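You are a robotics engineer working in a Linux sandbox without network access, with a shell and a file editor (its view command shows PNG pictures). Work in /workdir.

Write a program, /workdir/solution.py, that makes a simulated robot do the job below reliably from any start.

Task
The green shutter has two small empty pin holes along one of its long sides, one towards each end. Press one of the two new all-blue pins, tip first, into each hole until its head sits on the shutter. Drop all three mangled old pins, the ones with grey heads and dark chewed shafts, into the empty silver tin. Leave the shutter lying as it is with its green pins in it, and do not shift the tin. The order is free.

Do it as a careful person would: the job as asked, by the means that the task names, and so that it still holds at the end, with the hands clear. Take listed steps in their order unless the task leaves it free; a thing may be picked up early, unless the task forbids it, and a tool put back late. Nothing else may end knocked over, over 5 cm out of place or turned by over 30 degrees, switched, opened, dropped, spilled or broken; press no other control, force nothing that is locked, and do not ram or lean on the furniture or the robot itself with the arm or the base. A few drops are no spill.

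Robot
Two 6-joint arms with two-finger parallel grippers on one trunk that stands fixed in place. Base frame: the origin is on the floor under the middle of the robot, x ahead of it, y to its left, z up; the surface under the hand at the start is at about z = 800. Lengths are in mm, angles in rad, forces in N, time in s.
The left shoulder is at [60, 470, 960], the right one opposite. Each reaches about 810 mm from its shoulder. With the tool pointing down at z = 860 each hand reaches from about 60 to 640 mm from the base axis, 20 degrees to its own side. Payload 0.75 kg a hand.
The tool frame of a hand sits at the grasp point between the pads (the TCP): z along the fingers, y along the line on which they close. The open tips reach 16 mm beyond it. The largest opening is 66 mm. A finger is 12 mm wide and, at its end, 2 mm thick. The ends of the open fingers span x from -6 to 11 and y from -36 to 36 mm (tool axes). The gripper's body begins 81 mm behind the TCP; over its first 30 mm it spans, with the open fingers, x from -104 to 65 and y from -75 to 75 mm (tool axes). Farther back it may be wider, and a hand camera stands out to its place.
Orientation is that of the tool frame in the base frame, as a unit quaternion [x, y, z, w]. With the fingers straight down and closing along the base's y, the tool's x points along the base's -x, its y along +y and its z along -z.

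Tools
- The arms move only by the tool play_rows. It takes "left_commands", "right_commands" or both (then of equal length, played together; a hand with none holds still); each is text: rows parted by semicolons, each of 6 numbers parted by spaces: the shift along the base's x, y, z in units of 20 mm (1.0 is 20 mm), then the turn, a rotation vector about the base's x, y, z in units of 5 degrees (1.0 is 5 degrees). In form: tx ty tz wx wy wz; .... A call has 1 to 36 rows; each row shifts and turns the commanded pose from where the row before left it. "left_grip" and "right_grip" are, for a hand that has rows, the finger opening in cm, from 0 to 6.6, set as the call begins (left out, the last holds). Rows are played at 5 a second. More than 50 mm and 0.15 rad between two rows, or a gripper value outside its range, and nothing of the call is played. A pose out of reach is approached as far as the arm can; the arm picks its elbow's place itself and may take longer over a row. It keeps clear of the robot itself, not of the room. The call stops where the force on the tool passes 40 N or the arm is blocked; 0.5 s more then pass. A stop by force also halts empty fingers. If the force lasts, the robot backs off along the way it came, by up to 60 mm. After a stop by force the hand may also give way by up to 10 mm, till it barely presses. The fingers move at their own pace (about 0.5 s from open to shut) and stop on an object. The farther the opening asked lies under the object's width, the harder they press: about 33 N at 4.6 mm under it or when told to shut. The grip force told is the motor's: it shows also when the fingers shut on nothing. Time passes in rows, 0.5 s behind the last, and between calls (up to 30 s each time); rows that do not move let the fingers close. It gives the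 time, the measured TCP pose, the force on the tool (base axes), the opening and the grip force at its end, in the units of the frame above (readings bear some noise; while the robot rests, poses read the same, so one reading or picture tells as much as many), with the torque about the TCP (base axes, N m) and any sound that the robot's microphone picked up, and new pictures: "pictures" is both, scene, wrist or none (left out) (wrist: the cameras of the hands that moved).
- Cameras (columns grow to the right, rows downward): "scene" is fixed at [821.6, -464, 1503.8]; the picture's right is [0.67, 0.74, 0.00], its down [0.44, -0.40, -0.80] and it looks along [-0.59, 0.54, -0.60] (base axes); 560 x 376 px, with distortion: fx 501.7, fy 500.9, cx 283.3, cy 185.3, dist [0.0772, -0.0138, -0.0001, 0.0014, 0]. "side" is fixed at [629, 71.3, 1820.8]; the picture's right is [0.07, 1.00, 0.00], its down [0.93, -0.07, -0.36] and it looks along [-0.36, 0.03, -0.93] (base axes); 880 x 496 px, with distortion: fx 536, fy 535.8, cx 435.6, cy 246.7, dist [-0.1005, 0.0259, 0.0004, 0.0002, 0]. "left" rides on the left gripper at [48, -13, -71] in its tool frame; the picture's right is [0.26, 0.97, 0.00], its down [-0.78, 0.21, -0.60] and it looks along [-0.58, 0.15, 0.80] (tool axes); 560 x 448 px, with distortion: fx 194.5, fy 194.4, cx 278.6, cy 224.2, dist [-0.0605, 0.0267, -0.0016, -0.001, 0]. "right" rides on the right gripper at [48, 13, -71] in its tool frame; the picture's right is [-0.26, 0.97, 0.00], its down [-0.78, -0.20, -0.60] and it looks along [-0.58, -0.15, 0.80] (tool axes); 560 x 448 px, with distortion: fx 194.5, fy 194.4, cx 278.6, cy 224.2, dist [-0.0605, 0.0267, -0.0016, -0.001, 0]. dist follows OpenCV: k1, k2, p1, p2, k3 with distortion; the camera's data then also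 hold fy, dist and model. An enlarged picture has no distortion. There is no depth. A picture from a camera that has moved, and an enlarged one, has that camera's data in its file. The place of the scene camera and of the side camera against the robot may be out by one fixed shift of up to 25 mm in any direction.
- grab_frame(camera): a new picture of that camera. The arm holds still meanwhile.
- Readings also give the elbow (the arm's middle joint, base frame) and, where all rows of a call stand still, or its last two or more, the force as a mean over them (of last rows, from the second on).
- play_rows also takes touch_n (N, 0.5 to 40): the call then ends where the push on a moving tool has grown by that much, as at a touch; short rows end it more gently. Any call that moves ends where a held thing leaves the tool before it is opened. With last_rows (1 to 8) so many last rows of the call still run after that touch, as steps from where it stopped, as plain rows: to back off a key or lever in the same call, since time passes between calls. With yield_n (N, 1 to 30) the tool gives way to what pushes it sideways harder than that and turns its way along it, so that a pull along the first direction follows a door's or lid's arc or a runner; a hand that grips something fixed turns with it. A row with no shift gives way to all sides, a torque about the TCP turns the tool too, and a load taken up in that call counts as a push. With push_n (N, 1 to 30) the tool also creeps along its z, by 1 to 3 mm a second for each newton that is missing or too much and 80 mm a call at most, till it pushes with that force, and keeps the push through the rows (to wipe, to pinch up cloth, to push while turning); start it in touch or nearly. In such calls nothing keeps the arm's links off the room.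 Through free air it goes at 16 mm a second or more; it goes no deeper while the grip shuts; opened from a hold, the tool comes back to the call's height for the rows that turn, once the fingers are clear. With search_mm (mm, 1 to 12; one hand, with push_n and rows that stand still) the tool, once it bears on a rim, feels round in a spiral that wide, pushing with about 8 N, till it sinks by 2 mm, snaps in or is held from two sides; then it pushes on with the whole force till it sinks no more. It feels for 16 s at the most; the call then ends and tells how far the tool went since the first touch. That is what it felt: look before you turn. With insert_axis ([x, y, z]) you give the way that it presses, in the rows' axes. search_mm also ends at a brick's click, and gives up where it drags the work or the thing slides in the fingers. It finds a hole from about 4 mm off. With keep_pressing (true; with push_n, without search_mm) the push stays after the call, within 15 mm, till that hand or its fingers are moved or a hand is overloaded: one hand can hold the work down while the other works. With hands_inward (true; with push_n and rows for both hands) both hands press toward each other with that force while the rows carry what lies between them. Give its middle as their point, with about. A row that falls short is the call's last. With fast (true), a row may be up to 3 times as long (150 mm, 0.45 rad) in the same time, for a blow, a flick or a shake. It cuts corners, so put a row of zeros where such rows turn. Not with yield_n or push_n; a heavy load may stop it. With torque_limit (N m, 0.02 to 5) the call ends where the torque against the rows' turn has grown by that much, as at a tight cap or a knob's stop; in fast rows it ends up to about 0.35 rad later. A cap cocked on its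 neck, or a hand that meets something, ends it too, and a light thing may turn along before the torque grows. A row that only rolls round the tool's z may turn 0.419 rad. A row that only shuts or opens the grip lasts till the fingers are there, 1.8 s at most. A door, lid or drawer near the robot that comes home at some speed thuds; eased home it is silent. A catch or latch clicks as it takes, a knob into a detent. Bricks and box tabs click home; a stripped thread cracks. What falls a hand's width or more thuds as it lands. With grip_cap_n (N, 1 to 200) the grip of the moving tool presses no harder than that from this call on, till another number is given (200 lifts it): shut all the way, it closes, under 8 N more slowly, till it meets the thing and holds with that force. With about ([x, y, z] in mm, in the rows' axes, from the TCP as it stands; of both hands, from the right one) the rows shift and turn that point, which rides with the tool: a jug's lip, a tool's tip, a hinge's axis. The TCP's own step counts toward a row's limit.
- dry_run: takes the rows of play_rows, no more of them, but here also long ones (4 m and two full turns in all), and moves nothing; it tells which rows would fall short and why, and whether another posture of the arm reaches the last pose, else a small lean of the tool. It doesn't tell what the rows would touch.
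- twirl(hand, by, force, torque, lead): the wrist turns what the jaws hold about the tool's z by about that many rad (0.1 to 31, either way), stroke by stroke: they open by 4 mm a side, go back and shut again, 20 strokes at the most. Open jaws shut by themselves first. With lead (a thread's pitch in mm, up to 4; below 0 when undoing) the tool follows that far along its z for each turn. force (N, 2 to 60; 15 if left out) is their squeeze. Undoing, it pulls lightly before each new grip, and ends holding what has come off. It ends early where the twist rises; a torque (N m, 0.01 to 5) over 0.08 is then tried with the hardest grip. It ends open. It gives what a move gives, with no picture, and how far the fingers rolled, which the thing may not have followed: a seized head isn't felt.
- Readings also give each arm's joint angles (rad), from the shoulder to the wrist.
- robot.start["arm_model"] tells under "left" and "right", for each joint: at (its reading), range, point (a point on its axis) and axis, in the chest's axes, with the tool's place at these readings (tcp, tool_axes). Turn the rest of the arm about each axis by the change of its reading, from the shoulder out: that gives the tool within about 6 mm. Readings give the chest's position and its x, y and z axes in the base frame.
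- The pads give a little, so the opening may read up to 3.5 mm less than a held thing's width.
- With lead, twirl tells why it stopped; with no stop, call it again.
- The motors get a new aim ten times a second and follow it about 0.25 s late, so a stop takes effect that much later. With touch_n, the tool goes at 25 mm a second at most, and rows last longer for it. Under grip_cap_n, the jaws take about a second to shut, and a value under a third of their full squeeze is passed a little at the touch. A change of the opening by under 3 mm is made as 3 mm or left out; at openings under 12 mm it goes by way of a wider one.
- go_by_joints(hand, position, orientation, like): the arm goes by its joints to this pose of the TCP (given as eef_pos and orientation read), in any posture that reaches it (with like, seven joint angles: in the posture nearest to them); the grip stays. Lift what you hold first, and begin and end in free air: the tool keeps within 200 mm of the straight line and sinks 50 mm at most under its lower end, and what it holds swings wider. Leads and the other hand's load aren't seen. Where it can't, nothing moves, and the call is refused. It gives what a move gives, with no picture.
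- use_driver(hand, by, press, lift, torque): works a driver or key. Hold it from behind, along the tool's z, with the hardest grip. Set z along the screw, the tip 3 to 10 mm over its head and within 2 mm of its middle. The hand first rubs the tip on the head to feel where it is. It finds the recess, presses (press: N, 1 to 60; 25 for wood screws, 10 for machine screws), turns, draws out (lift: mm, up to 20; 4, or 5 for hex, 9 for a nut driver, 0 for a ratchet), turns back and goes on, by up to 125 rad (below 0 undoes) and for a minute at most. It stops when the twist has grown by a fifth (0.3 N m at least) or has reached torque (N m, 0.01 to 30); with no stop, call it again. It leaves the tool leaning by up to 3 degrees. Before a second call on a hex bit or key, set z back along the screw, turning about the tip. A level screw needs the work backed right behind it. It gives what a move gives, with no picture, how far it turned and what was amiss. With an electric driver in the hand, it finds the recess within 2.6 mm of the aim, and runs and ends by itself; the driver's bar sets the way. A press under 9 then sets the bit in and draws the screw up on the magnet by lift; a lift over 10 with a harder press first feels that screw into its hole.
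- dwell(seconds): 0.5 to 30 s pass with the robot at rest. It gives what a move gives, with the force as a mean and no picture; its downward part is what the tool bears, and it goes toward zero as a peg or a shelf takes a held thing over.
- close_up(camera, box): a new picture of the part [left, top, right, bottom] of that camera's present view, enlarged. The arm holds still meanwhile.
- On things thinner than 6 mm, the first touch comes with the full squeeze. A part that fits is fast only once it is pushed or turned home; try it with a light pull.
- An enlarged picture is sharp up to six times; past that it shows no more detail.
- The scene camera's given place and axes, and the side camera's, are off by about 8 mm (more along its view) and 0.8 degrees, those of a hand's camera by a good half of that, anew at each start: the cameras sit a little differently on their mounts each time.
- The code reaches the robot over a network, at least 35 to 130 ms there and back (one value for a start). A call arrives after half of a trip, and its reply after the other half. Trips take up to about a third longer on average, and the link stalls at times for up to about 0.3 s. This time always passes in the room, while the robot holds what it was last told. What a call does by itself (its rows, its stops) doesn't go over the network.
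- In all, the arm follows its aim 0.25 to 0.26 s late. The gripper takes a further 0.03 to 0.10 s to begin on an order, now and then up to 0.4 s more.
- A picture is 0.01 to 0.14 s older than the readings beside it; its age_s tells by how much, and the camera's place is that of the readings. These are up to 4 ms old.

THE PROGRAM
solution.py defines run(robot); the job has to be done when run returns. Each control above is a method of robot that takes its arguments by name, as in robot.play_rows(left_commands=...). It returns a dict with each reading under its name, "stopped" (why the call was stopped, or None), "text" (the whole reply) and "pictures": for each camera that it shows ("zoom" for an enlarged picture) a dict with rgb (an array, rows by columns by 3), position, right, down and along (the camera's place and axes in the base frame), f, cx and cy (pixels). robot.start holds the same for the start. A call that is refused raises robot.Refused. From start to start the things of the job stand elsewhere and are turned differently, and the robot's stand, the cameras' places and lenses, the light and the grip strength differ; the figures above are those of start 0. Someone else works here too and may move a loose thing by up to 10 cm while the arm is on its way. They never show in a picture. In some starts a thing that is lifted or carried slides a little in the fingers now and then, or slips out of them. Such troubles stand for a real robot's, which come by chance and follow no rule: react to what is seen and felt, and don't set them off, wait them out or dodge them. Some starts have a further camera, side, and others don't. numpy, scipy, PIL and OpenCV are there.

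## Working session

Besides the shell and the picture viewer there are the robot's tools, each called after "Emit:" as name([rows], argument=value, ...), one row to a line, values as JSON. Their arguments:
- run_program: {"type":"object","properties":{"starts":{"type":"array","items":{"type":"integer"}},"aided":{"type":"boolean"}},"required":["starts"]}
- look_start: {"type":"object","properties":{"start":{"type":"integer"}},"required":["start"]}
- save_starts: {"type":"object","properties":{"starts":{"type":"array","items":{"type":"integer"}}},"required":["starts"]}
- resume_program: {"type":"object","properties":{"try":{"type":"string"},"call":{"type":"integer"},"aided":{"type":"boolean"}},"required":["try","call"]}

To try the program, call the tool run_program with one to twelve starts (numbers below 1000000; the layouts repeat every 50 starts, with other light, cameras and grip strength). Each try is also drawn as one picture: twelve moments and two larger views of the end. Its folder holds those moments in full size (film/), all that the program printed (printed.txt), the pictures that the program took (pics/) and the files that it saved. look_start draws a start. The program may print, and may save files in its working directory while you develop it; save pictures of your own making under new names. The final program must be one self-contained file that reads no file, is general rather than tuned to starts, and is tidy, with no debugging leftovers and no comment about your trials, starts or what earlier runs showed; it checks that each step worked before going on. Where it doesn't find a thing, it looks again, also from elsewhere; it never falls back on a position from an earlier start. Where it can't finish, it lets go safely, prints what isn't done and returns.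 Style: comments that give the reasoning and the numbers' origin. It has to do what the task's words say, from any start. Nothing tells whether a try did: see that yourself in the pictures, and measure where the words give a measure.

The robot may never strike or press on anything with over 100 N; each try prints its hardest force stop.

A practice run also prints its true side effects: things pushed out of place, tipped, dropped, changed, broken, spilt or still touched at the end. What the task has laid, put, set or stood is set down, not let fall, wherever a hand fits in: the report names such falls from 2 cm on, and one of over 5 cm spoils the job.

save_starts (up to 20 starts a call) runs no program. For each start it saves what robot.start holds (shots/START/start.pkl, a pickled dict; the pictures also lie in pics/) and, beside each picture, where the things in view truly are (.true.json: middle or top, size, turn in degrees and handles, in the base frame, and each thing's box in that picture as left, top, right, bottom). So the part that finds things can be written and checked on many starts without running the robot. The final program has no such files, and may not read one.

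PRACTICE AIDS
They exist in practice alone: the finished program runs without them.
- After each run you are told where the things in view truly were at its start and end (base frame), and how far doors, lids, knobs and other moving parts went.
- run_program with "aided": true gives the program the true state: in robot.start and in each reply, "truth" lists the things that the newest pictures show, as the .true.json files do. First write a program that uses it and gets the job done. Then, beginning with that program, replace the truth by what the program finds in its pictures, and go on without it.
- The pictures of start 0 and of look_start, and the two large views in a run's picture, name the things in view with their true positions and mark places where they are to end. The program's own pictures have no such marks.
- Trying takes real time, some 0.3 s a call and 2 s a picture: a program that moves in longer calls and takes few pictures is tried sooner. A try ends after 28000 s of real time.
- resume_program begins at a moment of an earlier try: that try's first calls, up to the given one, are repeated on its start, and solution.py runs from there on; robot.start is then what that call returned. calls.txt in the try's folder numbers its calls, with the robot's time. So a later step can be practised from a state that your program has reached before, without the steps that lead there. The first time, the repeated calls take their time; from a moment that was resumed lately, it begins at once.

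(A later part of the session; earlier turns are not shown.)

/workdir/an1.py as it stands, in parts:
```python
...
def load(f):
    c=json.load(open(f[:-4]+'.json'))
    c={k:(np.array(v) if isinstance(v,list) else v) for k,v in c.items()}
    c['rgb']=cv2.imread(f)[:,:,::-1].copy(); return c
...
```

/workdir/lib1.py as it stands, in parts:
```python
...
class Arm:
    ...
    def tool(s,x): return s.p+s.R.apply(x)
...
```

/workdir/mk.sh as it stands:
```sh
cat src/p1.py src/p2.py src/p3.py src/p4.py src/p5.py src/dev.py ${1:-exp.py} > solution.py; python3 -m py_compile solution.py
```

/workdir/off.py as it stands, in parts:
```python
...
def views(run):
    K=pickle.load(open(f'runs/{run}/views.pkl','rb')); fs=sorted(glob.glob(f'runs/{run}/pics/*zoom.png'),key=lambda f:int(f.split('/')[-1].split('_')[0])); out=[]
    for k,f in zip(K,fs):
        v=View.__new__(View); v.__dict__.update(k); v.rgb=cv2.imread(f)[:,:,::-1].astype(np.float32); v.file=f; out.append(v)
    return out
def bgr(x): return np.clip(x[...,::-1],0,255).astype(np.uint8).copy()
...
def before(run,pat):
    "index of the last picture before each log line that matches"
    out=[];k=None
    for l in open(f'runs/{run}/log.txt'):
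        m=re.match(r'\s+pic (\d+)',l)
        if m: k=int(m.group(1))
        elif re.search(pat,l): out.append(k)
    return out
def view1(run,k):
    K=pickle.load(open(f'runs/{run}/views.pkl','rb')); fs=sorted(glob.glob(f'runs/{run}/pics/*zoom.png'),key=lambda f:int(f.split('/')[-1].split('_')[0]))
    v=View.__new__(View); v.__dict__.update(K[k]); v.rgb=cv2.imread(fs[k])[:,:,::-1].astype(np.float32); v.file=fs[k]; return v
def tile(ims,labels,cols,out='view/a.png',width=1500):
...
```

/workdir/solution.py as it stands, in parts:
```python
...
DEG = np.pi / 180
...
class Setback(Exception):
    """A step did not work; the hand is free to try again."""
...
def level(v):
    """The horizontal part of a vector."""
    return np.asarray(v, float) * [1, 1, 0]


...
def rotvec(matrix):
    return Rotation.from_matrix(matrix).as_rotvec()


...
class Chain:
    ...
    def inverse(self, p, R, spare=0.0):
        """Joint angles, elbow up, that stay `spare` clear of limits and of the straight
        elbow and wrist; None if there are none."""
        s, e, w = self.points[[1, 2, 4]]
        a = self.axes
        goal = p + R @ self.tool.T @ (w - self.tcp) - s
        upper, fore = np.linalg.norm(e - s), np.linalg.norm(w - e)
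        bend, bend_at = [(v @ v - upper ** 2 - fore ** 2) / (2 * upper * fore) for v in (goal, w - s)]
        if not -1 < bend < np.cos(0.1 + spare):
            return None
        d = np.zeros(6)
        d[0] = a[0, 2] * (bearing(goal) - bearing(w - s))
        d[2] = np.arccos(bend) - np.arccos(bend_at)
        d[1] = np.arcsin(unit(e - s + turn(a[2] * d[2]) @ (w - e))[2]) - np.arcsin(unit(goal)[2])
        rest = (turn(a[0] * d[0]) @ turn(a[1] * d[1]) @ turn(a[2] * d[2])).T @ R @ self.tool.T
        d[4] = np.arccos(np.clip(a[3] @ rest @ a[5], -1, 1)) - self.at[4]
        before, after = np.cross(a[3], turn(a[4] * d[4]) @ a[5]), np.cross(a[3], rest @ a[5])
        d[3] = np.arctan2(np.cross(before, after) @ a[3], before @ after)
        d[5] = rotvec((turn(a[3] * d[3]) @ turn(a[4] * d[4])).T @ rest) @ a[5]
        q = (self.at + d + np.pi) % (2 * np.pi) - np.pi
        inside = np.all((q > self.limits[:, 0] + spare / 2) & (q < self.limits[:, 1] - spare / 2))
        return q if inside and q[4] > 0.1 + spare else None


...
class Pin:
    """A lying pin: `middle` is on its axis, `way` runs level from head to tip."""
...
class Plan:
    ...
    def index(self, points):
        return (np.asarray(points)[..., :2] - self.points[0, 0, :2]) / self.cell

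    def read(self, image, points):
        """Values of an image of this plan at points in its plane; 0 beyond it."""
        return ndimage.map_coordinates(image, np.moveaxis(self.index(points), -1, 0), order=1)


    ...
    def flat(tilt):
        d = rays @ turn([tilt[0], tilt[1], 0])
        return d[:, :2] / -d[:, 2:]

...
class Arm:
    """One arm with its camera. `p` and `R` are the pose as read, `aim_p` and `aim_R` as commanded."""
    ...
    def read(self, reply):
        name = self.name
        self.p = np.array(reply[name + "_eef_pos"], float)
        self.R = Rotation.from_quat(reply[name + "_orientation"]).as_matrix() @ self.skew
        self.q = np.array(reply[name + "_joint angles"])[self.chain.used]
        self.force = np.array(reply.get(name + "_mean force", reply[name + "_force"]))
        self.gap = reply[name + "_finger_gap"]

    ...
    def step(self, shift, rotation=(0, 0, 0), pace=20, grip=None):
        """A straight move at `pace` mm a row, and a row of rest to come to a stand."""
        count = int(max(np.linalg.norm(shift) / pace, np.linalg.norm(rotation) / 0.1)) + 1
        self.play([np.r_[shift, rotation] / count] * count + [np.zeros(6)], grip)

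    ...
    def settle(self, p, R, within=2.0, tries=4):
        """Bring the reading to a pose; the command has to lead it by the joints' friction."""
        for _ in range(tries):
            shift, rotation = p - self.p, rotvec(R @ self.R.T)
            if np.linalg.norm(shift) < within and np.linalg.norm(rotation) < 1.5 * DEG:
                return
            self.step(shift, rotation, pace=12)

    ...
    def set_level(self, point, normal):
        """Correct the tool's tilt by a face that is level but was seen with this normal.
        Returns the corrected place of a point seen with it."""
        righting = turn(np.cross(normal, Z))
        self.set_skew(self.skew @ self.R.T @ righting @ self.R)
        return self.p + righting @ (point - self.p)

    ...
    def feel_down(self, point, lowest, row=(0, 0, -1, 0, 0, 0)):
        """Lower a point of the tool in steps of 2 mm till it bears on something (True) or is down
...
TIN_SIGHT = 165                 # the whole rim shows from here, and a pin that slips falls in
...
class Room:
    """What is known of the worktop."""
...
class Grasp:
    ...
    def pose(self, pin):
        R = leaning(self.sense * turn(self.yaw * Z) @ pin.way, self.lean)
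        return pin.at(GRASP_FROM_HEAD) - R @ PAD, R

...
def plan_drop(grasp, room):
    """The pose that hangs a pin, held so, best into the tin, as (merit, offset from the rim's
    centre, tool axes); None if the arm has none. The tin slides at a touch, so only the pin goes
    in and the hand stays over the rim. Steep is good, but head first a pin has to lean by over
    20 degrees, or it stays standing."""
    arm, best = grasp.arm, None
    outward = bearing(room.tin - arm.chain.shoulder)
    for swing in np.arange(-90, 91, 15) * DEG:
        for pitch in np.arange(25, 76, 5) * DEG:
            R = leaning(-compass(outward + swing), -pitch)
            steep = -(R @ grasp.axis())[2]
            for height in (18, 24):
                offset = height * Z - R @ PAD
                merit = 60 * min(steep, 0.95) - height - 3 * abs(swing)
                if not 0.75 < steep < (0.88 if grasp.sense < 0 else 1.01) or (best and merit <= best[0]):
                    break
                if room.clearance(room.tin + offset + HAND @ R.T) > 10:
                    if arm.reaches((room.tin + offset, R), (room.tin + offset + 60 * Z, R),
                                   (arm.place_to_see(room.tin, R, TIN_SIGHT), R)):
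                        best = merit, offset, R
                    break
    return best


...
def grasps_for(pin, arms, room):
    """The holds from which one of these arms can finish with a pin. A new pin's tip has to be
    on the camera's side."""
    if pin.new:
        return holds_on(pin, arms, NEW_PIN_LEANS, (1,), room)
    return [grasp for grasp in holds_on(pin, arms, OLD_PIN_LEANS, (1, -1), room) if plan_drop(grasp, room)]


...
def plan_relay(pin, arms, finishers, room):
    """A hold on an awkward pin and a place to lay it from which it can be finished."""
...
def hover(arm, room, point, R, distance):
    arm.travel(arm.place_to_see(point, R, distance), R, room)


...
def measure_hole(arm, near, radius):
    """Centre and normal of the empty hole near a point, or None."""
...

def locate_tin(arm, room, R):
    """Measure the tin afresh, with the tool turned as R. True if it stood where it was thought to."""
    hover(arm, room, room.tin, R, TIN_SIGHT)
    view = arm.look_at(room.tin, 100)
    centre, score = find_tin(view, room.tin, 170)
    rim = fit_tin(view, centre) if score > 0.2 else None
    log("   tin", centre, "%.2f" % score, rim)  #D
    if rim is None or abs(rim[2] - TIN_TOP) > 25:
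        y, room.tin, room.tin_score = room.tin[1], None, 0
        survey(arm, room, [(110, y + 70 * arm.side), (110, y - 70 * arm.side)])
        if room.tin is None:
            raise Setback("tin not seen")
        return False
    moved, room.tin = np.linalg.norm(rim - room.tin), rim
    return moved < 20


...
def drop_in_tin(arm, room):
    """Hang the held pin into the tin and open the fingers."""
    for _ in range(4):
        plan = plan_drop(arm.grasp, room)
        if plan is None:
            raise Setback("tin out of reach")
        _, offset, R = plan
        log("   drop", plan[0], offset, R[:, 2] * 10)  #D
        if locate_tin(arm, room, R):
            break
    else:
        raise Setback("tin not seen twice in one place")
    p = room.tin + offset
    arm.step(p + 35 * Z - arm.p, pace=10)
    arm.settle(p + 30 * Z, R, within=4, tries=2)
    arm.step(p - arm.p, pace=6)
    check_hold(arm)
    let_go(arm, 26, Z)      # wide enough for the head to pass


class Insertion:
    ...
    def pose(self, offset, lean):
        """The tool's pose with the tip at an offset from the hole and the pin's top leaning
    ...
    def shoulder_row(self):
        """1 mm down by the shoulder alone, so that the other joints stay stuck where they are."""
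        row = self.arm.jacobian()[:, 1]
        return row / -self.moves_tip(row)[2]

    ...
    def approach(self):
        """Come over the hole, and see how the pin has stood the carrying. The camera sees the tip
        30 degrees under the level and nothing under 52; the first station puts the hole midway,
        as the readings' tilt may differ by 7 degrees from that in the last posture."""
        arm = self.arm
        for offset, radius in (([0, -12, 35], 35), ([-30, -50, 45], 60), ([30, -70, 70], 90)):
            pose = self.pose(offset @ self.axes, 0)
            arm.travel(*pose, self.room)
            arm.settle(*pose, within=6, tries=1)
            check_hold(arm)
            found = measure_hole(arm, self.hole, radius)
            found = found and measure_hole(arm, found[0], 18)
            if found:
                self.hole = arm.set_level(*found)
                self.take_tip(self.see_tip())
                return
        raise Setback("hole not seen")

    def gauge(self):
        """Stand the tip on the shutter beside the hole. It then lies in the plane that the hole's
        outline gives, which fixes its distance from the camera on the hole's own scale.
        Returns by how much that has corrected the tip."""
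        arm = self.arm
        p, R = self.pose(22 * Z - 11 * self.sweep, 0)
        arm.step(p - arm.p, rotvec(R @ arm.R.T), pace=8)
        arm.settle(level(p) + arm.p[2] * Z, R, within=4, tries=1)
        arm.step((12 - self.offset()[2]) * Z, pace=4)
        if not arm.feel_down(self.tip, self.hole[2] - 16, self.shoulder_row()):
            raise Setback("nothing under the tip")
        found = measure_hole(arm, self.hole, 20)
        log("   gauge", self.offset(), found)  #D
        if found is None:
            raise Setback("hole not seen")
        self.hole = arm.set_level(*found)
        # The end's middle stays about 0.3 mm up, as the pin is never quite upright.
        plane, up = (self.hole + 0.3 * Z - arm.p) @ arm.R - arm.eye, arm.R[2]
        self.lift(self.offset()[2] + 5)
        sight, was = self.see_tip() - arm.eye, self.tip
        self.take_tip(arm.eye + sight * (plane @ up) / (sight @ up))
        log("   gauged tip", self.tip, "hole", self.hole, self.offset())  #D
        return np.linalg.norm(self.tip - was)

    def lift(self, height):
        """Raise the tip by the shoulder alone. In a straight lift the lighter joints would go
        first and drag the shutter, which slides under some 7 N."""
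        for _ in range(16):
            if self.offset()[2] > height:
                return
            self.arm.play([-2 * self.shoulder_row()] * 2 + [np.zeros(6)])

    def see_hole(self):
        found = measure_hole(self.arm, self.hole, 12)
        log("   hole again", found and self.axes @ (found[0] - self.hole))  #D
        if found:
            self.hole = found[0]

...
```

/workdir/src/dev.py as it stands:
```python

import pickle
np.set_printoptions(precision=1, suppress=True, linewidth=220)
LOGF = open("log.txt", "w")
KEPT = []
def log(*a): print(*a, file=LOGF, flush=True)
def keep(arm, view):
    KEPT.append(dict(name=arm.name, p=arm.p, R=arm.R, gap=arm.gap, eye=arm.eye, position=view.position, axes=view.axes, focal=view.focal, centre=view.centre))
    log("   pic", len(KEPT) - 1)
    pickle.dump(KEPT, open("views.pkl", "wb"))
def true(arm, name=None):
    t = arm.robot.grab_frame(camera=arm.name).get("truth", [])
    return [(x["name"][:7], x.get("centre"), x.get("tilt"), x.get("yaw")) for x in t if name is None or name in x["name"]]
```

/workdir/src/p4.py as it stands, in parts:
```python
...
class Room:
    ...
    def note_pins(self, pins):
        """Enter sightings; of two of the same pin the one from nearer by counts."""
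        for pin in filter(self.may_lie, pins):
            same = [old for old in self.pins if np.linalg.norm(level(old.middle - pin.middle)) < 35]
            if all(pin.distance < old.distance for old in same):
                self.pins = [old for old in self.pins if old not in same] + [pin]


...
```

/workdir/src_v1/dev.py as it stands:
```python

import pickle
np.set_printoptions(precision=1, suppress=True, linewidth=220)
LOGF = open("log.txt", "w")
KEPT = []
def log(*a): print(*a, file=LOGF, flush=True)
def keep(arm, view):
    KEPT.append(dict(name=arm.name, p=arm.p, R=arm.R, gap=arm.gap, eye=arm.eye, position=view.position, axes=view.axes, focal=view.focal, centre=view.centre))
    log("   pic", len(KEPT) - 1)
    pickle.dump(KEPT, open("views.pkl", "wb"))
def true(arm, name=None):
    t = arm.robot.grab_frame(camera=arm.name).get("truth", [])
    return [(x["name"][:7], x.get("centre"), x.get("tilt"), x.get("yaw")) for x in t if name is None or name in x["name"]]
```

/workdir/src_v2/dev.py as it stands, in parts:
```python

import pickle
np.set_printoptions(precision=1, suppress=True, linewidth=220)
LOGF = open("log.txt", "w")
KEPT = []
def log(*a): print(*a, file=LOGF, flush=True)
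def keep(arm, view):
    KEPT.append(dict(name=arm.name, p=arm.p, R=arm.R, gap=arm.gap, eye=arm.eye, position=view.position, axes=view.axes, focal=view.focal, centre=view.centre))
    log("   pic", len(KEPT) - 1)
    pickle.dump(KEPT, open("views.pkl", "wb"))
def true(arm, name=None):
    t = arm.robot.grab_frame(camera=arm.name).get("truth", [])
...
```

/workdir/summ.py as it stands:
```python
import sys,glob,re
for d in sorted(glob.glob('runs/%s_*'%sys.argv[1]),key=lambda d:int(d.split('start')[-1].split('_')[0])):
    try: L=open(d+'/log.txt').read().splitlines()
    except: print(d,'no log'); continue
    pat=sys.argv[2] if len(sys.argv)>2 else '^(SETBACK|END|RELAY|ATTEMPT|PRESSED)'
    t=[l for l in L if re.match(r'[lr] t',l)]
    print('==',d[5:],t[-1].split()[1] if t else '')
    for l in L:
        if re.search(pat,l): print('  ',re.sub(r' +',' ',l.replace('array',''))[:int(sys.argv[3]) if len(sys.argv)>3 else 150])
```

```bash
cd /workdir; python3 summ.py 023 '^(SETBACK|END|RELAY|ATTEMPT|PRESSED|PIN.*False)' 110 | sed 's/ down.*//'; grep -B8 -A3 'stopped in row' runs/023_start12/log.txt | grep -v SETB | sed 's/  */ /g' | cut -c1-130
```

```text
== 023_start6 t553.8
   PIN [321.8 388.6 807. ] False left -1 20.0 0.0
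   PIN [335.8 40.8 807. ] False right 1 20.0 -22.0
   SETBACK pin has moved
   PIN [308.6 -50.1 807. ] False right 1 20.0 0.0
   ATTEMPT right OK bias -0.4 miss -0.71
   PRESSED True [ 2.4 0.6 -4.2]
   ATTEMPT left OK bias -0.4 miss -0.21
   PRESSED True [ 3.1 2.2 -2.7]
   PIN [310.9 55.3 816.6] False left -1 20.0 0.0
   END []
== 023_start7 t979.0
   PIN [326.1 257.8 807. ] False left -1 20.0 0.0
   SETBACK pin has moved
   PIN [315.2 -59.8 807. ] False right 1 20.0 0.0
   PIN [ 316.2 -162.8 807. ] False right 1 20.0 0.0
   ATTEMPT right OK bias -0.4 miss -0.83
   PRESSED True [ 2.4 0.9 -2.5]
   SETBACK hole not seen
   PIN [324.6 285.8 795.9] False left -1 20.0 10.0
   SETBACK hole not seen
   SETBACK hole not seen
   ATTEMPT left OK bias -0.4 miss -0.36
   PRESSED True [ 1.7 0.5 -3.1]
   END []
== 023_start11 t487.2
   PIN [308.2 389.1 807. ] False left 1 20.0 0.0
   PIN [321.1 60.5 807. ] False left 1 20.0 -22.0
   PIN [304.9 -55.8 807. ] False right 1 20.0 0.0
   ATTEMPT right OK bias -0.4 miss -0.73
   PRESSED True [ 1.3 1. -1.9]
   ATTEMPT left OK bias -0.4 miss -0.89
   PRESSED True [ 2.1 1.8 -3.7]
   END []
== 023_start12 t548.1
   PIN [370.5 336.5 807. ] False left -1 20.0 0.0
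   PIN [378.6 10. 807. ] False right 1 20.0 -10.0
   PIN [ 367.7 -109.5 807. ] False right 1 20.0 0.0
   SETBACK stopped in row 5 (right hand): the force on the tool passed its limit at 40 N (the readings are from a
   ATTEMPT right OK bias -0.4 miss -0.72
   PRESSED True [ 2.9 1.6 -2.2]
   ATTEMPT left OK bias -0.4 miss -0.20
   PRESSED True [ 1.2 2.6 -2.1]
   PIN [ 367.7 -109.5 807. ] False right 1 20.0 0.0
   SETBACK stopped in row 4 (right hand): the force on the tool passed its limit at 40 N (the readings are from a
   SETBACK stopped in row 5 (right hand): the force on the tool passed its limit at 40 N (the readings are from a
   END []
== 023_start13 t719.8
   PIN [315.5 320.4 807. ] False left 1 20.0 0.0
   SETBACK tin not seen twice in one place
   PIN [328.8 -26.4 807. ] False right 1 20.0 -22.0
   PIN [ 326.6 -107.1 807. ] False right 1 20.0 0.0
   ATTEMPT right OK bias -0.4 miss -0.53
   PRESSED True [ 2. 0.4 -2.8]
   ATTEMPT left OK bias -0.4 miss -1.07
   PRESSED True [ 1.5 0.5 -2.3]
   PIN [312.4 332.6 807. ] False left 1 20.0 0.0
   END []
== 023_start14 t485.1
   PIN [315. 274.7 807. ] False left -1 20.0 0.0
   PIN [301.4 -54.7 807. ] False right 1 20.0 0.0
   PIN [ 299.4 -156.7 807. ] False right 1 20.0 0.0
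   ATTEMPT right OK bias -0.4 miss -0.65
   PRESSED True [ 2.6 0.4 -2.8]
   ATTEMPT left OK bias -0.4 miss -0.82
   PRESSED True [ 2.1 1. -0.6]
   END []
== 023_start15 t635.5
   PIN [363.2 334.1 807. ] False left 1 20.0 0.0
   PIN [357.8 -5.6 807. ] False right 1 20.0 0.0
   PIN [ 357.5 -108.9 807. ] False right 1 20.0 0.0
   ATTEMPT right OK bias -0.4 miss -1.11
   PRESSED True [ 2.9 0.8 -2.6]
   ATTEMPT left OK bias -0.4 miss -0.12
   PRESSED True [ 1.1 1.5 -2.8]
   END []
== 023_start16 t534.0
   PIN [306. 332.7 807. ] False left -1 20.0 0.0
   PIN [304.8 5.1 807. ] False right 1 20.0 0.0
   PIN [301.8 -93.9 807. ] False right 1 20.0 0.0
   RELAY [339. -6.3 807. ] None
   ATTEMPT right OK bias -0.4 miss -0.14
   PRESSED True [ 2.6 -0.1 -1.1]
   ATTEMPT left OK bias -0.4 miss 0.27
   PRESSED True [ 2.2 0.6 -2.8]
   RELAY [339. -6.3 807. ] None
   RELAY [339. -6.3 807. ] None
   END []
r t151.1 n6 is [350. 141.1 957.2] lag [1.4 4.3 1.6] [ 0.3 -0.9 -0.7] F [-10.9 -21.8 -1.8] gap 6.0 
 pic 23
 tin [362.1 206.9 874. ] 0.68 [360.9 203.6 876.9]
r t153.3 n7 is [358.1 195.7 935.8] lag [0.5 4.2 3.1] [ 0.2 -0.8 -0.9] F [-14.2 -33.6 -3.1] gap 6.0 
r t155.3 n7 is [358.3 196.7 908.9] lag [-0.5 3. -3.6] [-0.1 -0.8 -0.9] F [3.9 7.1 5.9] gap 6.0 
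r t157.9 n4 is [358.2 196.8 908.6] lag [-0.4 2.9 -3.3] [-0.1 -0.8 -0.9] F [-0.3 -0.8 0.4] gap 26.0 
r t160.1 n8 is [357.5 196.7 946.9] lag [ 0.3 3. 18.4] [ 1.3 -1.3 -0.6] F [ -8.5 -20.8 -5.9] gap 26.0 
PIN [ 367.7 -109.5 807. ] False right 1 20.0 0.0
r t161.8 n36 is [355.3 191. 934.3] lag [ -1.2 -358.5 -14.8] [ 17.8 86.3 -129.5] F [-0.3 -0.6 2.2] gap 26.0 stopped in row 5 (right
r t164.0 n8 is [356.6 192.1 991.5] lag [-1.3 -1.1 -7.2] [-0.3 0.2 0.1] F [-11.7 -27.4 -5.5] gap 26.0 
PIN [ 365.7 -295.5 807. ] True right 1 35.0 10.0
r t169.2 n23 is [ 363.1 -200. 900.8] lag [ 1.2 -3.6 -2.6] [-0.3 -1.7 -0.1] F [11.4 15.7 -4.7] gap 26.0 
--
 pic 48
 tin [361.9 206.6 874. ] 0.68 [361.2 204.1 876.6]
r t523.3 n7 is [359. 195.8 936.9] lag [-1.7 -0.6 -8.1] [-0.4 -0.1 0. ] F [-14.2 -33.4 -2.8] gap 5.8 
r t524.3 n2 is [358. 196.8 936.9] lag [ -2.1 -1.4 -13. ] [-1. 0.1 0.1] F [-0.3 -2.8 3.3] gap 5.8 
r t525.3 n2 is [357. 196.6 931.1] lag [ -1.6 -2. -12.1] [-0.9 0.2 -0.1] F [ -6.6 -17.2 0.6] gap 5.8 
r t527.1 n6 is [357. 196. 904.5] lag [ -1. -2. -14.6] [-1. 0.2 0. ] F [3.1 7.4 6.7] gap 5.8 
r t529.6 n4 is [356.4 196. 903.6] lag [ -0.4 -2. -13.7] [-1.2 -0.1 0. ] F [2.5 7.3 1.1] gap 25.7 
r t531.8 n8 is [357.2 195.2 938.2] lag [-1.2 -1.2 11.7] [ 0.8 -0.5 0.1] F [ -8.1 -16.7 -7.8] gap 25.7 
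r t533.1 n26 is [355.7 189.5 936.6] lag [ 21.3 -462.8 119.5] [-26.9 41.7 -61.4] F [-13.4 -28.3 -0.9] gap 25.7 stopped in row 4 (ri
r t535.3 n8 is [357.1 191.3 988.5] lag [-1.4 -1.8 -1.9] [-0.3 0.1 0.2] F [-13.4 -30.2 -6.6] gap 25.7 
r t536.7 n36 is [355.4 182.7 967.4] lag [ -92.7 -741.2 90.5] [-25.8 38.4 -59.5] F [-15.1 -33.3 -6. ] gap 25.7 stopped in row 5 (ri
r t538.5 n8 is [ 355.8 182.4 1004.4] lag [-0.4 0.3 13. ] [-0.1 -0.1 -0. ] F [ -6.9 -15. -2.2] gap 25.7 
ROOM 1 [361.2 204.1 876.6] []
r t546.5 n36 is [ 260.3 -556.4 1056. ] lag [ 2.4 -2.2 2.8] [-0.3 0.7 -0.2] F [-8.3 4.3 -9.7] gap 25.7 
```

```bash
cd /workdir && cat > t7.py <<'E'
from off import *
ims=[];L=[]
for run in ('023_start11','023_start13'):
  for k in before(run,r'^   tin .*\] 0\.\d\d (\[|None)')[:6]:
    v=view1(run,k); ims.append(bgr(v.rgb)); L.append(f'{run} {k}')
tile(ims,L,4)
E
python3 t7.py; grep -E '^   tin .*\] 0\.[0-9]+ (\[|None)|^   drop' runs/023_start13/log.txt runs/023_start11/log.txt | cut -c6-120; grep -A7 '^   drop' runs/023_start11/log.txt | grep -E '^[lr] t' | sed 's/  */ /g' | cut -c1-130 | head -8
```

```text
023_start13/log.txt:   drop 38.214601836602554 [-3.2  9.4 23.8] [ 2.8 -8.2 -5. ]
023_start13/log.txt:   tin [269.5 119.4 874. ] 0.50 [269.5 116.2 871.7]
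023_start13/log.txt:   drop 38.214601836602554 [-2.7  9.6 23.8] [ 2.3 -8.3 -5. ]
023_start13/log.txt:   tin [267.5 121.2 874. ] 0.40 None
023_start13/log.txt:   drop 38.214601836602554 [-3.2  9.4 23.8] [ 2.8 -8.2 -5. ]
023_start13/log.txt:   tin [270.5 118.  874. ] 0.51 [268.8 117.2 872.5]
023_start13/log.txt:   drop 38.214601836602554 [-2.7  9.6 23.8] [ 2.3 -8.3 -5. ]
023_start13/log.txt:   tin [267.8 121.2 874. ] 0.37 None
023_start13/log.txt:   drop 38.214601836602554 [-5.6 -6.8 25.4] [ 4.8  5.9 -6.4]
023_start13/log.txt:   tin [288.4 117.7 874. ] 0.58 [285.  110.2 881.4]
023_start13/log.txt:   drop 38.214601836602554 [-5.2 -7.1 25.4] [ 4.5  6.2 -6.4]
023_start13/log.txt:   tin [287.  118.2 874. ] 0.58 [284.7 110.8 880.7]
023_start13/log.txt:   drop 38.214601836602554 [-5.2 -7.1 25.4] [ 4.5  6.2 -6.4]
023_start13/log.txt:   tin [288.7 117.8 874. ] 0.60 [284.2 111.7 881.6]
023_start13/log.txt:   drop 38.214601836602554 [-2.9  9.5 23.8] [ 2.5 -8.3 -5. ]
023_start13/log.txt:   tin [273.2 117.7 874. ] 0.56 [272.8 108.4 867.3]
023_start11/log.txt:   drop 38.214601836602554 [-4.9  8.7 23.8] [ 4.3 -7.5 -5. ]
023_start11/log.txt:   tin [322.1 137.5 874. ] 0.55 [318.3 149.7 877.4]
023_start11/log.txt:   drop 38.214601836602554 [-4.   9.1 23.8] [ 3.5 -7.9 -5. ]
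023_start11/log.txt:   tin [326.3 141.7 874. ] 0.54 [320.3 154.3 880.2]
023_start11/log.txt:   drop 38.214601836602554 [-4.1  9.1 23.8] [ 3.6 -7.9 -5. ]
023_start11/log.txt:   tin [325.3 143.3 874. ] 0.53 [320.  154.4 879.8]
023_start11/log.txt:   drop 38.214601836602554 [-5.4 -7.  25.4] [ 4.7  6.1 -6.4]
023_start11/log.txt:   tin [326.  179.4 874. ] 0.59 [323.5 172.5 880. ]
l t85.5 n26 is [316. 248.5 945.8] lag [-0.4 -1.8 -5.7] [0.3 0.2 0.5] F [1.4 0.8 5.9] gap 5.9 
l t87.2 n5 is [300.7 211.7 947.8] lag [ 1. -1.8 -4.3] [0.3 0. 0.4] F [-3.9 4.6 3.9] gap 5.9 
l t89.3 n7 is [313.1 165.2 935.9] lag [ 4.2 -3.7 -1.3] [ 0.3 -0.2 0.6] F [-5.7 9.3 1.3] gap 5.9 
l t90.3 n2 is [316.2 163.6 934.2] lag [ 4.3 -3.9 -1.6] [ 0.1 -0.5 0.8] F [-7.2 8.1 0.2] gap 5.9 
l t92.3 n7 is [321.5 161. 905.9] lag [-0.9 -1.5 -3.6] [ 0.2 -0. 0.4] F [ 1.5 -0.6 5.8] gap 5.9 
l t93.9 n4 is [320.7 160.6 905. ] lag [-0.1 -1.1 -2.7] [0.3 0. 0.3] F [ 1.2 -1.1 6.1] gap 26.0 
l t134.2 n33 is [302.3 214.9 952.8] lag [ 0.8 -0.7 -6.5] [0.8 0.2 0.6] F [2.4 2.2 5.7] gap 5.9 
l t136.3 n7 is [313.5 167. 934.1] lag [ 3.2 -4.2 -2.1] [ 0.4 -0.5 0.6] F [-6.7 8.8 1.2] gap 5.9 
```

View /workdir/view/a.png

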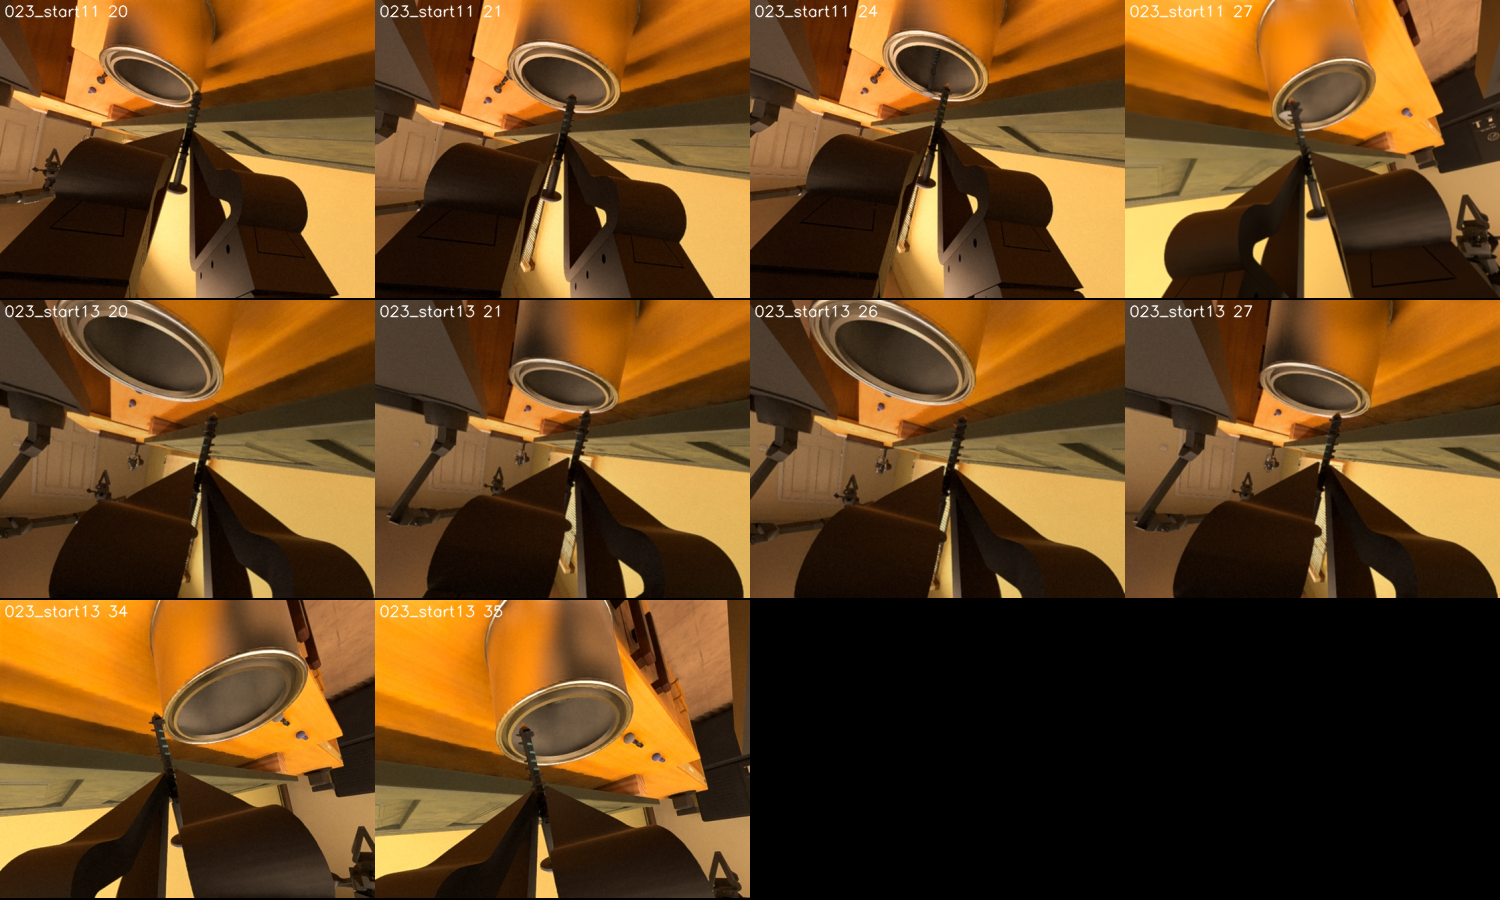

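```bash
cd /workdir && cat > t7.py <<'E'
from off import *
ims=[];L=[]
run='023_start7'
for k in before(run,'SETBACK hole not'):
    for j in (k-3,k-2,k-1,k):
        v=view1(run,j); ims.append(bgr(v.rgb)); L.append(f'{run} {j}')
tile(ims,L,4)
E
python3 t7.py; grep -B14 -m1 'SETBACK hole not' runs/023_start7/log.txt | sed 's/  */ /g' | cut -c1-130
```

```text
l t371.3 n3 is [419.8 604.8 934.1] lag [ 2.8 -0.8 -1.2] [ 1.2 -0.6 0.6] F [4.2 5.8 0.8] gap 6.7 
l t372.5 n3 is [419.9 604.6 934.1] lag [ 2.6 -0.7 -3.2] [ 1. -0.4 0.6] F [ 0.4 -1.4 1.8] gap 6.7 
l t373.7 n3 is [419.7 604.6 933.6] lag [ 2.7 -0.8 -4.7] [ 0.7 -0.2 0.7] F [-0.7 -2.5 1.5] gap 6.7 
l t374.9 n3 is [419.6 604.4 932. ] lag [ 2.7 -0.7 -5.1] [0.7 0. 0.8] F [0.8 0.5 3.5] gap 6.7 
l t376.1 n3 is [419. 603.4 929.5] lag [ 3.2 0.3 -4.6] [ 1.1 -0.2 0.9] F [-4. -5.6 2.1] gap 6.7 
l t377.3 n3 is [418.8 603.4 928.1] lag [ 3.3 0.2 -5.2] [ 1.1 -0.2 0.6] F [ 0. -0.2 2.7] gap 6.7 
l t378.5 n3 is [418.7 603.8 926.2] lag [ 3.3 -0.3 -5.3] [ 0.8 -0.2 0.7] F [-1.5 0.3 5.7] gap 6.7 
l t379.8 n3 is [418.2 604.1 924. ] lag [ 3.7 -0.7 -5. ] [ 0.8 -0. 0.8] F [ 0.1 -1.5 4.9] gap 6.7 
l t381.0 n3 is [417.7 604.2 922.5] lag [ 4. -0.9 -5.5] [ 1.1 -0.3 0.5] F [-8.6 -8.3 2.3] gap 6.7 
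l t382.2 n3 is [417.8 604.4 922.3] lag [ 3.8 -1.2 -7.3] [ 1.2 -0. 0.4] F [-5.5 -3.3 6.1] gap 6.7 
l t383.4 n3 is [418.1 604.4 922.2] lag [ 3.4 -1.3 -9.2] [0.9 0.3 0.4] F [-4.7 -1.1 9.5] gap 6.7 
 pic 44
 gauge [-8. -0.7 2.2] None
 skew [ 3.5 3.2 -0.1]
SETBACK hole not seen
```

View /workdir/view/a.png

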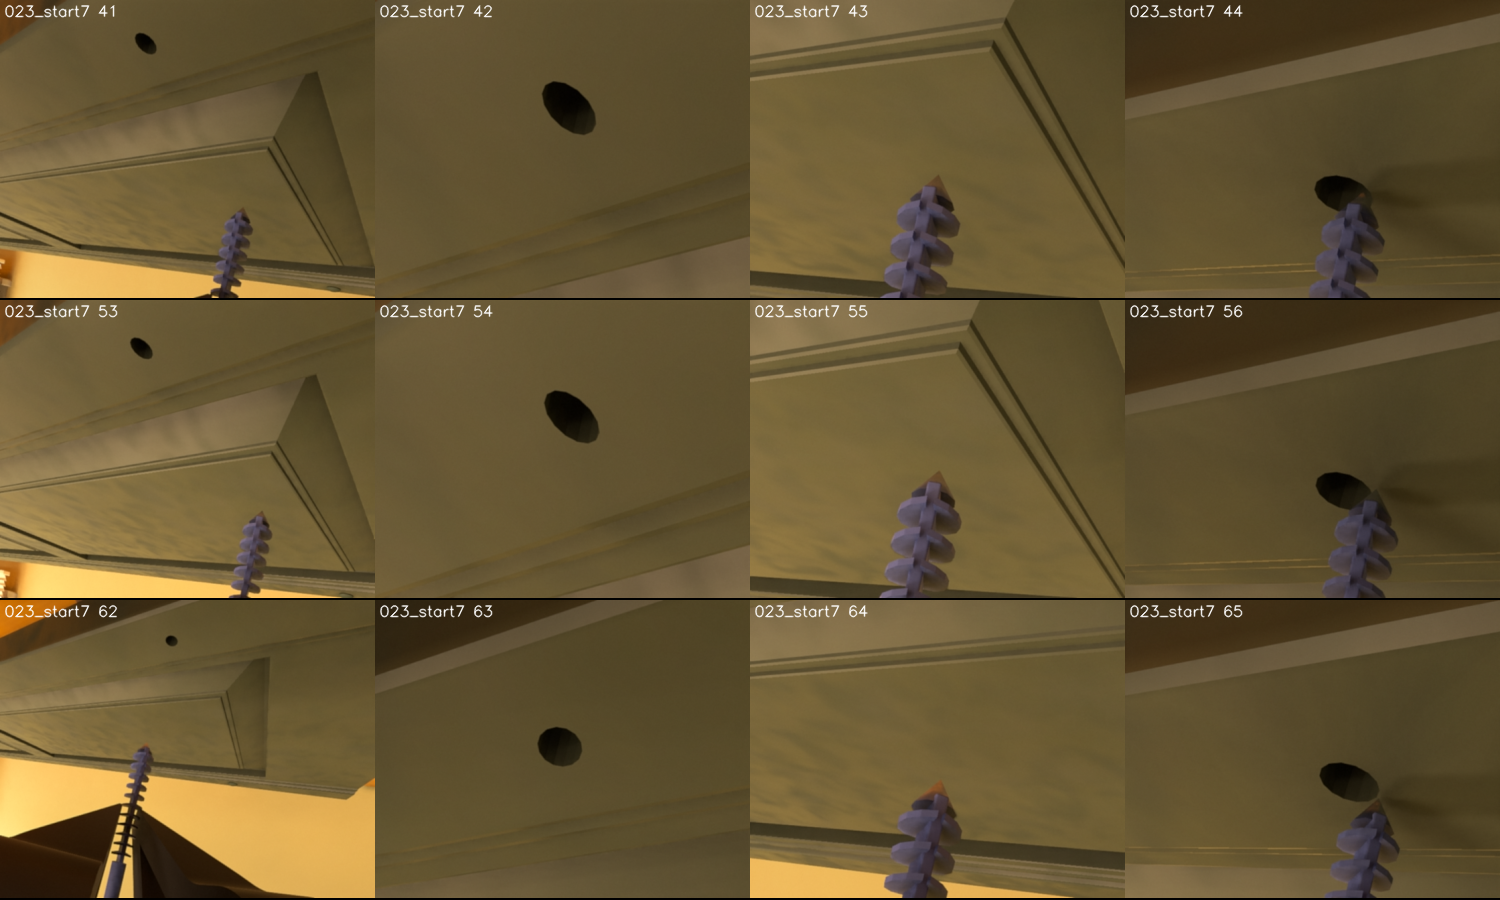

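```bash
cd /workdir && cat > t8.py <<'E'
import pickle,glob,re
exec(open('solution.py').read().split('import pickle')[0])
def log(*a): pass
class Rb: pass
rb=Rb(); rb.start=pickle.load(open('shots/0/start.pkl','rb'))
arms={n:Arm(rb,n) for n in ('left','right')}
rows=[]
for d in glob.glob('runs/023_*')+glob.glob('runs/021_start[138]'):
    K=pickle.load(open(d+'/views.pkl','rb')); L=open(d+'/log.txt').read().splitlines(); last=None
    for l in L:
        m=re.match(r'[lr] t.*F \[(.*?)\]',l)
        if m: last=np.array(m.group(1).split(),float)
        m=re.match(r'\s+pic (\d+)',l)
        if m and last is not None:
            k=K[int(m.group(1))]; c=arms[k['name']].chain
            s,e,w=c.points[[1,2,4]]
            goal=k['p']+k['R']@c.tool.T@(w-c.tcp)-s
            u,f=np.linalg.norm(e-s),np.linalg.norm(w-e)
            rows.append((np.arccos(np.clip((goal@goal-u*u-f*f)/(2*u*f),-1,1)),np.linalg.norm(last)))
rows=np.array(rows); print(u,f)
for a in np.arange(0,2.6,0.15):
    r=rows[(rows[:,0]>=a)&(rows[:,0]<a+0.15),1]
    if len(r): print('%.2f'%a,len(r),'%.0f %.0f'%(np.median(r),r.max()))
E
python3 t8.py; python3 -c "
import pickle;print(pickle.load(open('/workdir/shots/0/start.pkl','rb'))['arm_model']['right'])"
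```

```text
305.88942446577005 299.9882331025669
0.00 4 31 32
0.15 4 33 34
0.30 4 28 34
0.45 2 13 19
0.60 10 26 30
0.75 8 25 26
0.90 14 19 25
1.05 33 18 21
1.20 126 17 21
1.35 150 11 20
1.50 139 9 19
1.65 118 12 18
1.80 60 11 17
1.95 59 11 16
2.10 55 12 16
2.25 15 13 15
2.40 5 7 14
{'at': [1.04632, 0.21276, 0.0, 1.21649, 0.00035, 1.72456, 1.04301], 'range': [[-3.05433, 3.05433], [-1.81514, 1.22173], [0.0, 0.0], [0.03491, 3.10669], [-3.05433, 3.05433], [-1.8326, 2.19911], [-3.05433, 3.05433]], 'point': [[60.0, -470.0, -48.1], [60.0, -470.0, 0.0], [60.0, -470.0, 0.0], [120.9, -364.8, 280.7], [220.0, -193.4, 308.9], [269.6, -107.7, 322.9], [268.9, -108.8, 218.2]], 'axis': [[0.0, 0.0, 1.0], [-0.8656, 0.5008, 0.0], [0.0, 0.0, 0.0], [-0.8656, 0.5008, 0.0], [0.4958, 0.8569, 0.141], [-0.8656, 0.5007, 0.0004], [-0.0065, -0.0105, -0.9999]], 'slides': [False, False, False, False, False, False, False], 'tcp': [268.4, -109.8, 123.2], 'tool_axes': [[-1.0, -0.0025, 0.0058], [-0.0026, 0.9999, -0.0105], [-0.0058, -0.0105, -0.9999]]}
```

```bash
cd /workdir && cat > ed.py <<'E'
def sub(f,a,b):
    f='src/'+f+'.py'; s=open(f).read(); assert s.count(a)==1,(f,a,s.count(a)); open(f,'w').write(s.replace(a,b))
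def cut(f,a,b,new):
    f='src/'+f+'.py'; s=open(f).read(); i=s.index(a); j=s.index(b,i); open(f,'w').write(s[:i]+new+s[j:])
E
python3 - <<'E'
from ed import *
sub('p1','''        """Joint angles, elbow up, that stay `spare` clear of limits and of the straight
        elbow and wrist; None if there are none."""''','''        """Joint angles, elbow up, that stay `spare` clear of limits and of the straight wrist;
        None if there are none. The elbow keeps three times as far from straight: at a bend of
        0.4 rad the joints' friction alone reads nearly as the 40 N that stop a move."""''')
sub('p1','np.cos(0.1 + spare):','np.cos(0.1 + 3 * spare):')
sub('p4','''    in and the hand stays over the rim. Steep is good, but head first a pin has to lean by over
    20 degrees, or it stays standing."""''','''    in and the hand stays over the rim. The pin leans by 25 to 41 degrees: more would not pass the
    rim, with less its head would bump the fingertips or it would stay standing."""''')
sub('p4','np.arange(25, 76, 5)','np.arange(10, 51, 5)')
sub('p4','merit = 60 * min(steep, 0.95) - height','merit = 60 * min(steep, 0.86) - height')
sub('p4','if not 0.75 < steep < (0.88 if grasp.sense < 0 else 1.01) or','if not 0.75 < steep < 0.91 or')
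cut('p5','    def gauge(self):','        self.hole = arm.set_level(*found)\n        # The end','''    def stand_beside(self):
        """Stand the tip on the shutter 11 mm from the hole, where the frame is still flat."""
        arm, offset = self.arm, 20 * Z - 11 * self.sweep
        p, R = self.pose(offset, 0)
        arm.step(p - arm.p, rotvec(R @ arm.R.T), pace=8)
        self.see_hole(25)
        p, R = self.pose(offset, 0)
        arm.settle(level(p) + arm.p[2] * Z, R, within=2, tries=2)
        arm.step((12 - self.offset()[2]) * Z, pace=4)
        if not arm.feel_down(self.tip, self.hole[2] - 16, self.shoulder_row()):
            raise Setback("nothing under the tip")

    def gauge(self):
        """A tip that stands beside the hole lies in the plane that the hole's outline gives, which
        fixes its distance from the camera on the hole's own scale. Returns by how much that has
        corrected the tip."""
        arm = self.arm
        for _ in range(3):
            self.stand_beside()
            found = measure_hole(arm, self.hole, 20)
            log("   gauge", self.offset(), found)  #D
            if found:
                break
            self.lift(self.offset()[2] + 5)
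        else:
            raise Setback("hole not seen")
''')
sub('p5','''    def see_hole(self):
        found = measure_hole(self.arm, self.hole, 12)''','''    def see_hole(self, radius=12):
        found = measure_hole(self.arm, self.hole, radius)''')
sub('p5','''def locate_tin(arm, room, R):''','''def locate_tin(arm, room, R, distance):''')
sub('p5','hover(arm, room, room.tin, R, TIN_SIGHT)','hover(arm, room, room.tin, R, distance)')
sub('p5','''    for _ in range(4):
        plan = plan_drop''','''    for distance in TIN_SIGHT + np.array([0, 0, 30, 30]):
        plan = plan_drop''')
sub('p5','locate_tin(arm, room, R):\n            break','locate_tin(arm, room, R, distance):\n            break')
E
sh mk.sh; cat > t8.py <<'E'
import pickle
exec(open('solution.py').read().split('import pickle')[0])
def log(*a): pass
class Rb: pass
rb=Rb(); rb.start=pickle.load(open('shots/0/start.pkl','rb'))
arms=[Arm(rb,n) for n in ('left','right')]
for sx in (600,650):
  for sy in (0,100,150):
    for ty in (0,50,110):
      room=Room(); room.holes={'left':np.array([sx-167,sy+545,889.]),'right':np.array([sx-167,sy-545,889.])}
      room.tin=np.array([sx-290+25,sy+ty,874.])
      out=[]
      for y in (-206,-106,234,394,-394):
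        pin=Pin(np.array([sx-290,sy+y,807.]),Y*(-1 if y<-300 else 1),abs(y)>300,800,0)
        room.pins=[pin]
        g=grasps_for(pin,arms,room)
        out.append('%2d'%len(g)+(' %s%+d l%d y%d'%(g[0].arm.name[0],g[0].sense,round(g[0].lean/DEG),round(g[0].yaw/DEG))+('' if pin.new else ' m%d'%plan_drop(g[0],room)[0]) if g else ' relay '+str(plan_relay(pin,arms,arms,room)[0] is not None)))
      print(sx,sy,ty,' | '.join(out))
E
python3 t8.py
```

```text
600 0 0  9 r+1 l20 y0 m33 |  6 r+1 l20 y0 m33 |  9 l+1 l20 y0 m33 |  2 l+1 l35 y0 |  2 r+1 l35 y0
600 0 50  9 r+1 l20 y0 m33 |  6 r+1 l20 y0 m33 |  9 l-1 l20 y0 m32 |  2 l+1 l35 y0 |  2 r+1 l35 y0
600 0 110  8 r+1 l20 y0 m33 |  8 r+1 l20 y0 m33 |  6 l-1 l20 y0 m32 |  2 l+1 l35 y0 |  2 r+1 l35 y0
600 100 0  7 r+1 l20 y0 m33 |  5 r+1 l20 y0 m33 |  9 l+1 l20 y0 m33 |  2 l+1 l35 y0 |  2 r+1 l35 y0
600 100 50  8 r+1 l20 y0 m33 |  4 r+1 l20 y0 m33 |  9 l-1 l20 y0 m32 |  2 l+1 l35 y0 |  2 r+1 l35 y0
600 100 110  3 l-1 l20 y10 m32 |  3 l-1 l20 y0 m32 |  6 l-1 l20 y0 m32 |  2 l+1 l35 y0 |  2 r+1 l35 y0
600 150 0  5 r+1 l20 y0 m33 |  4 r+1 l20 y0 m33 |  9 l+1 l20 y0 m32 |  2 l+1 l35 y0 |  2 r+1 l35 y0
600 150 50  4 l-1 l20 y0 m32 |  2 l-1 l10 y0 m30 |  9 l-1 l20 y0 m32 |  2 l+1 l35 y0 |  2 r+1 l35 y0
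600 150 110  4 l-1 l20 y0 m32 |  4 l-1 l20 y0 m32 |  6 l-1 l20 y0 m32 |  2 l+1 l35 y0 |  2 r+1 l35 y0
650 0 0  9 r+1 l20 y0 m33 |  6 r+1 l20 y0 m33 |  9 l+1 l20 y0 m33 |  2 l+1 l35 y0 |  2 r+1 l35 y0
650 0 50  9 r+1 l20 y0 m33 |  6 r+1 l20 y0 m33 |  9 l-1 l20 y0 m32 |  2 l+1 l35 y0 |  2 r+1 l35 y0
650 0 110  6 r+1 l20 y0 m33 |  6 r+1 l20 y0 m33 |  6 l-1 l20 y0 m32 |  2 l+1 l35 y0 |  2 r+1 l35 y0
650 100 0  5 r+1 l20 y0 m33 |  4 r+1 l20 y0 m33 |  9 l+1 l20 y0 m33 |  2 l+1 l35 y0 |  2 r+1 l35 y0
650 100 50  5 r+1 l10 y0 m33 |  3 r+1 l10 y0 m33 |  9 l-1 l20 y0 m32 |  2 l+1 l35 y0 |  2 r+1 l35 y0
650 100 110  2 l-1 l35 y0 m33 |  3 l-1 l20 y0 m32 |  6 l-1 l20 y0 m32 |  2 l+1 l35 y0 |  2 r+1 l35 y0
650 150 0  5 r+1 l10 y0 m33 |  1 l-1 l10 y0 m30 |  9 l+1 l20 y0 m32 |  2 l+1 l35 y0 |  2 r+1 l35 y0
650 150 50  3 l-1 l20 y0 m32 |  1 l-1 l10 y0 m30 |  9 l-1 l20 y0 m32 |  2 l+1 l35 y0 |  2 r+1 l35 y0
650 150 110  3 l-1 l20 y0 m32 |  3 l-1 l20 y0 m32 |  6 l-1 l20 y0 m32 |  2 l+1 l35 y0 |  2 r+1 l35 y0
```

```bash
cd /workdir && python3 - <<'E'
from ed import *
sub('p4','np.linalg.norm(level(old.middle - pin.middle)) < 35]','np.linalg.norm(level(old.middle - pin.middle)) < 45]')
E
sh mk.sh
```

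```text
(no output)
```

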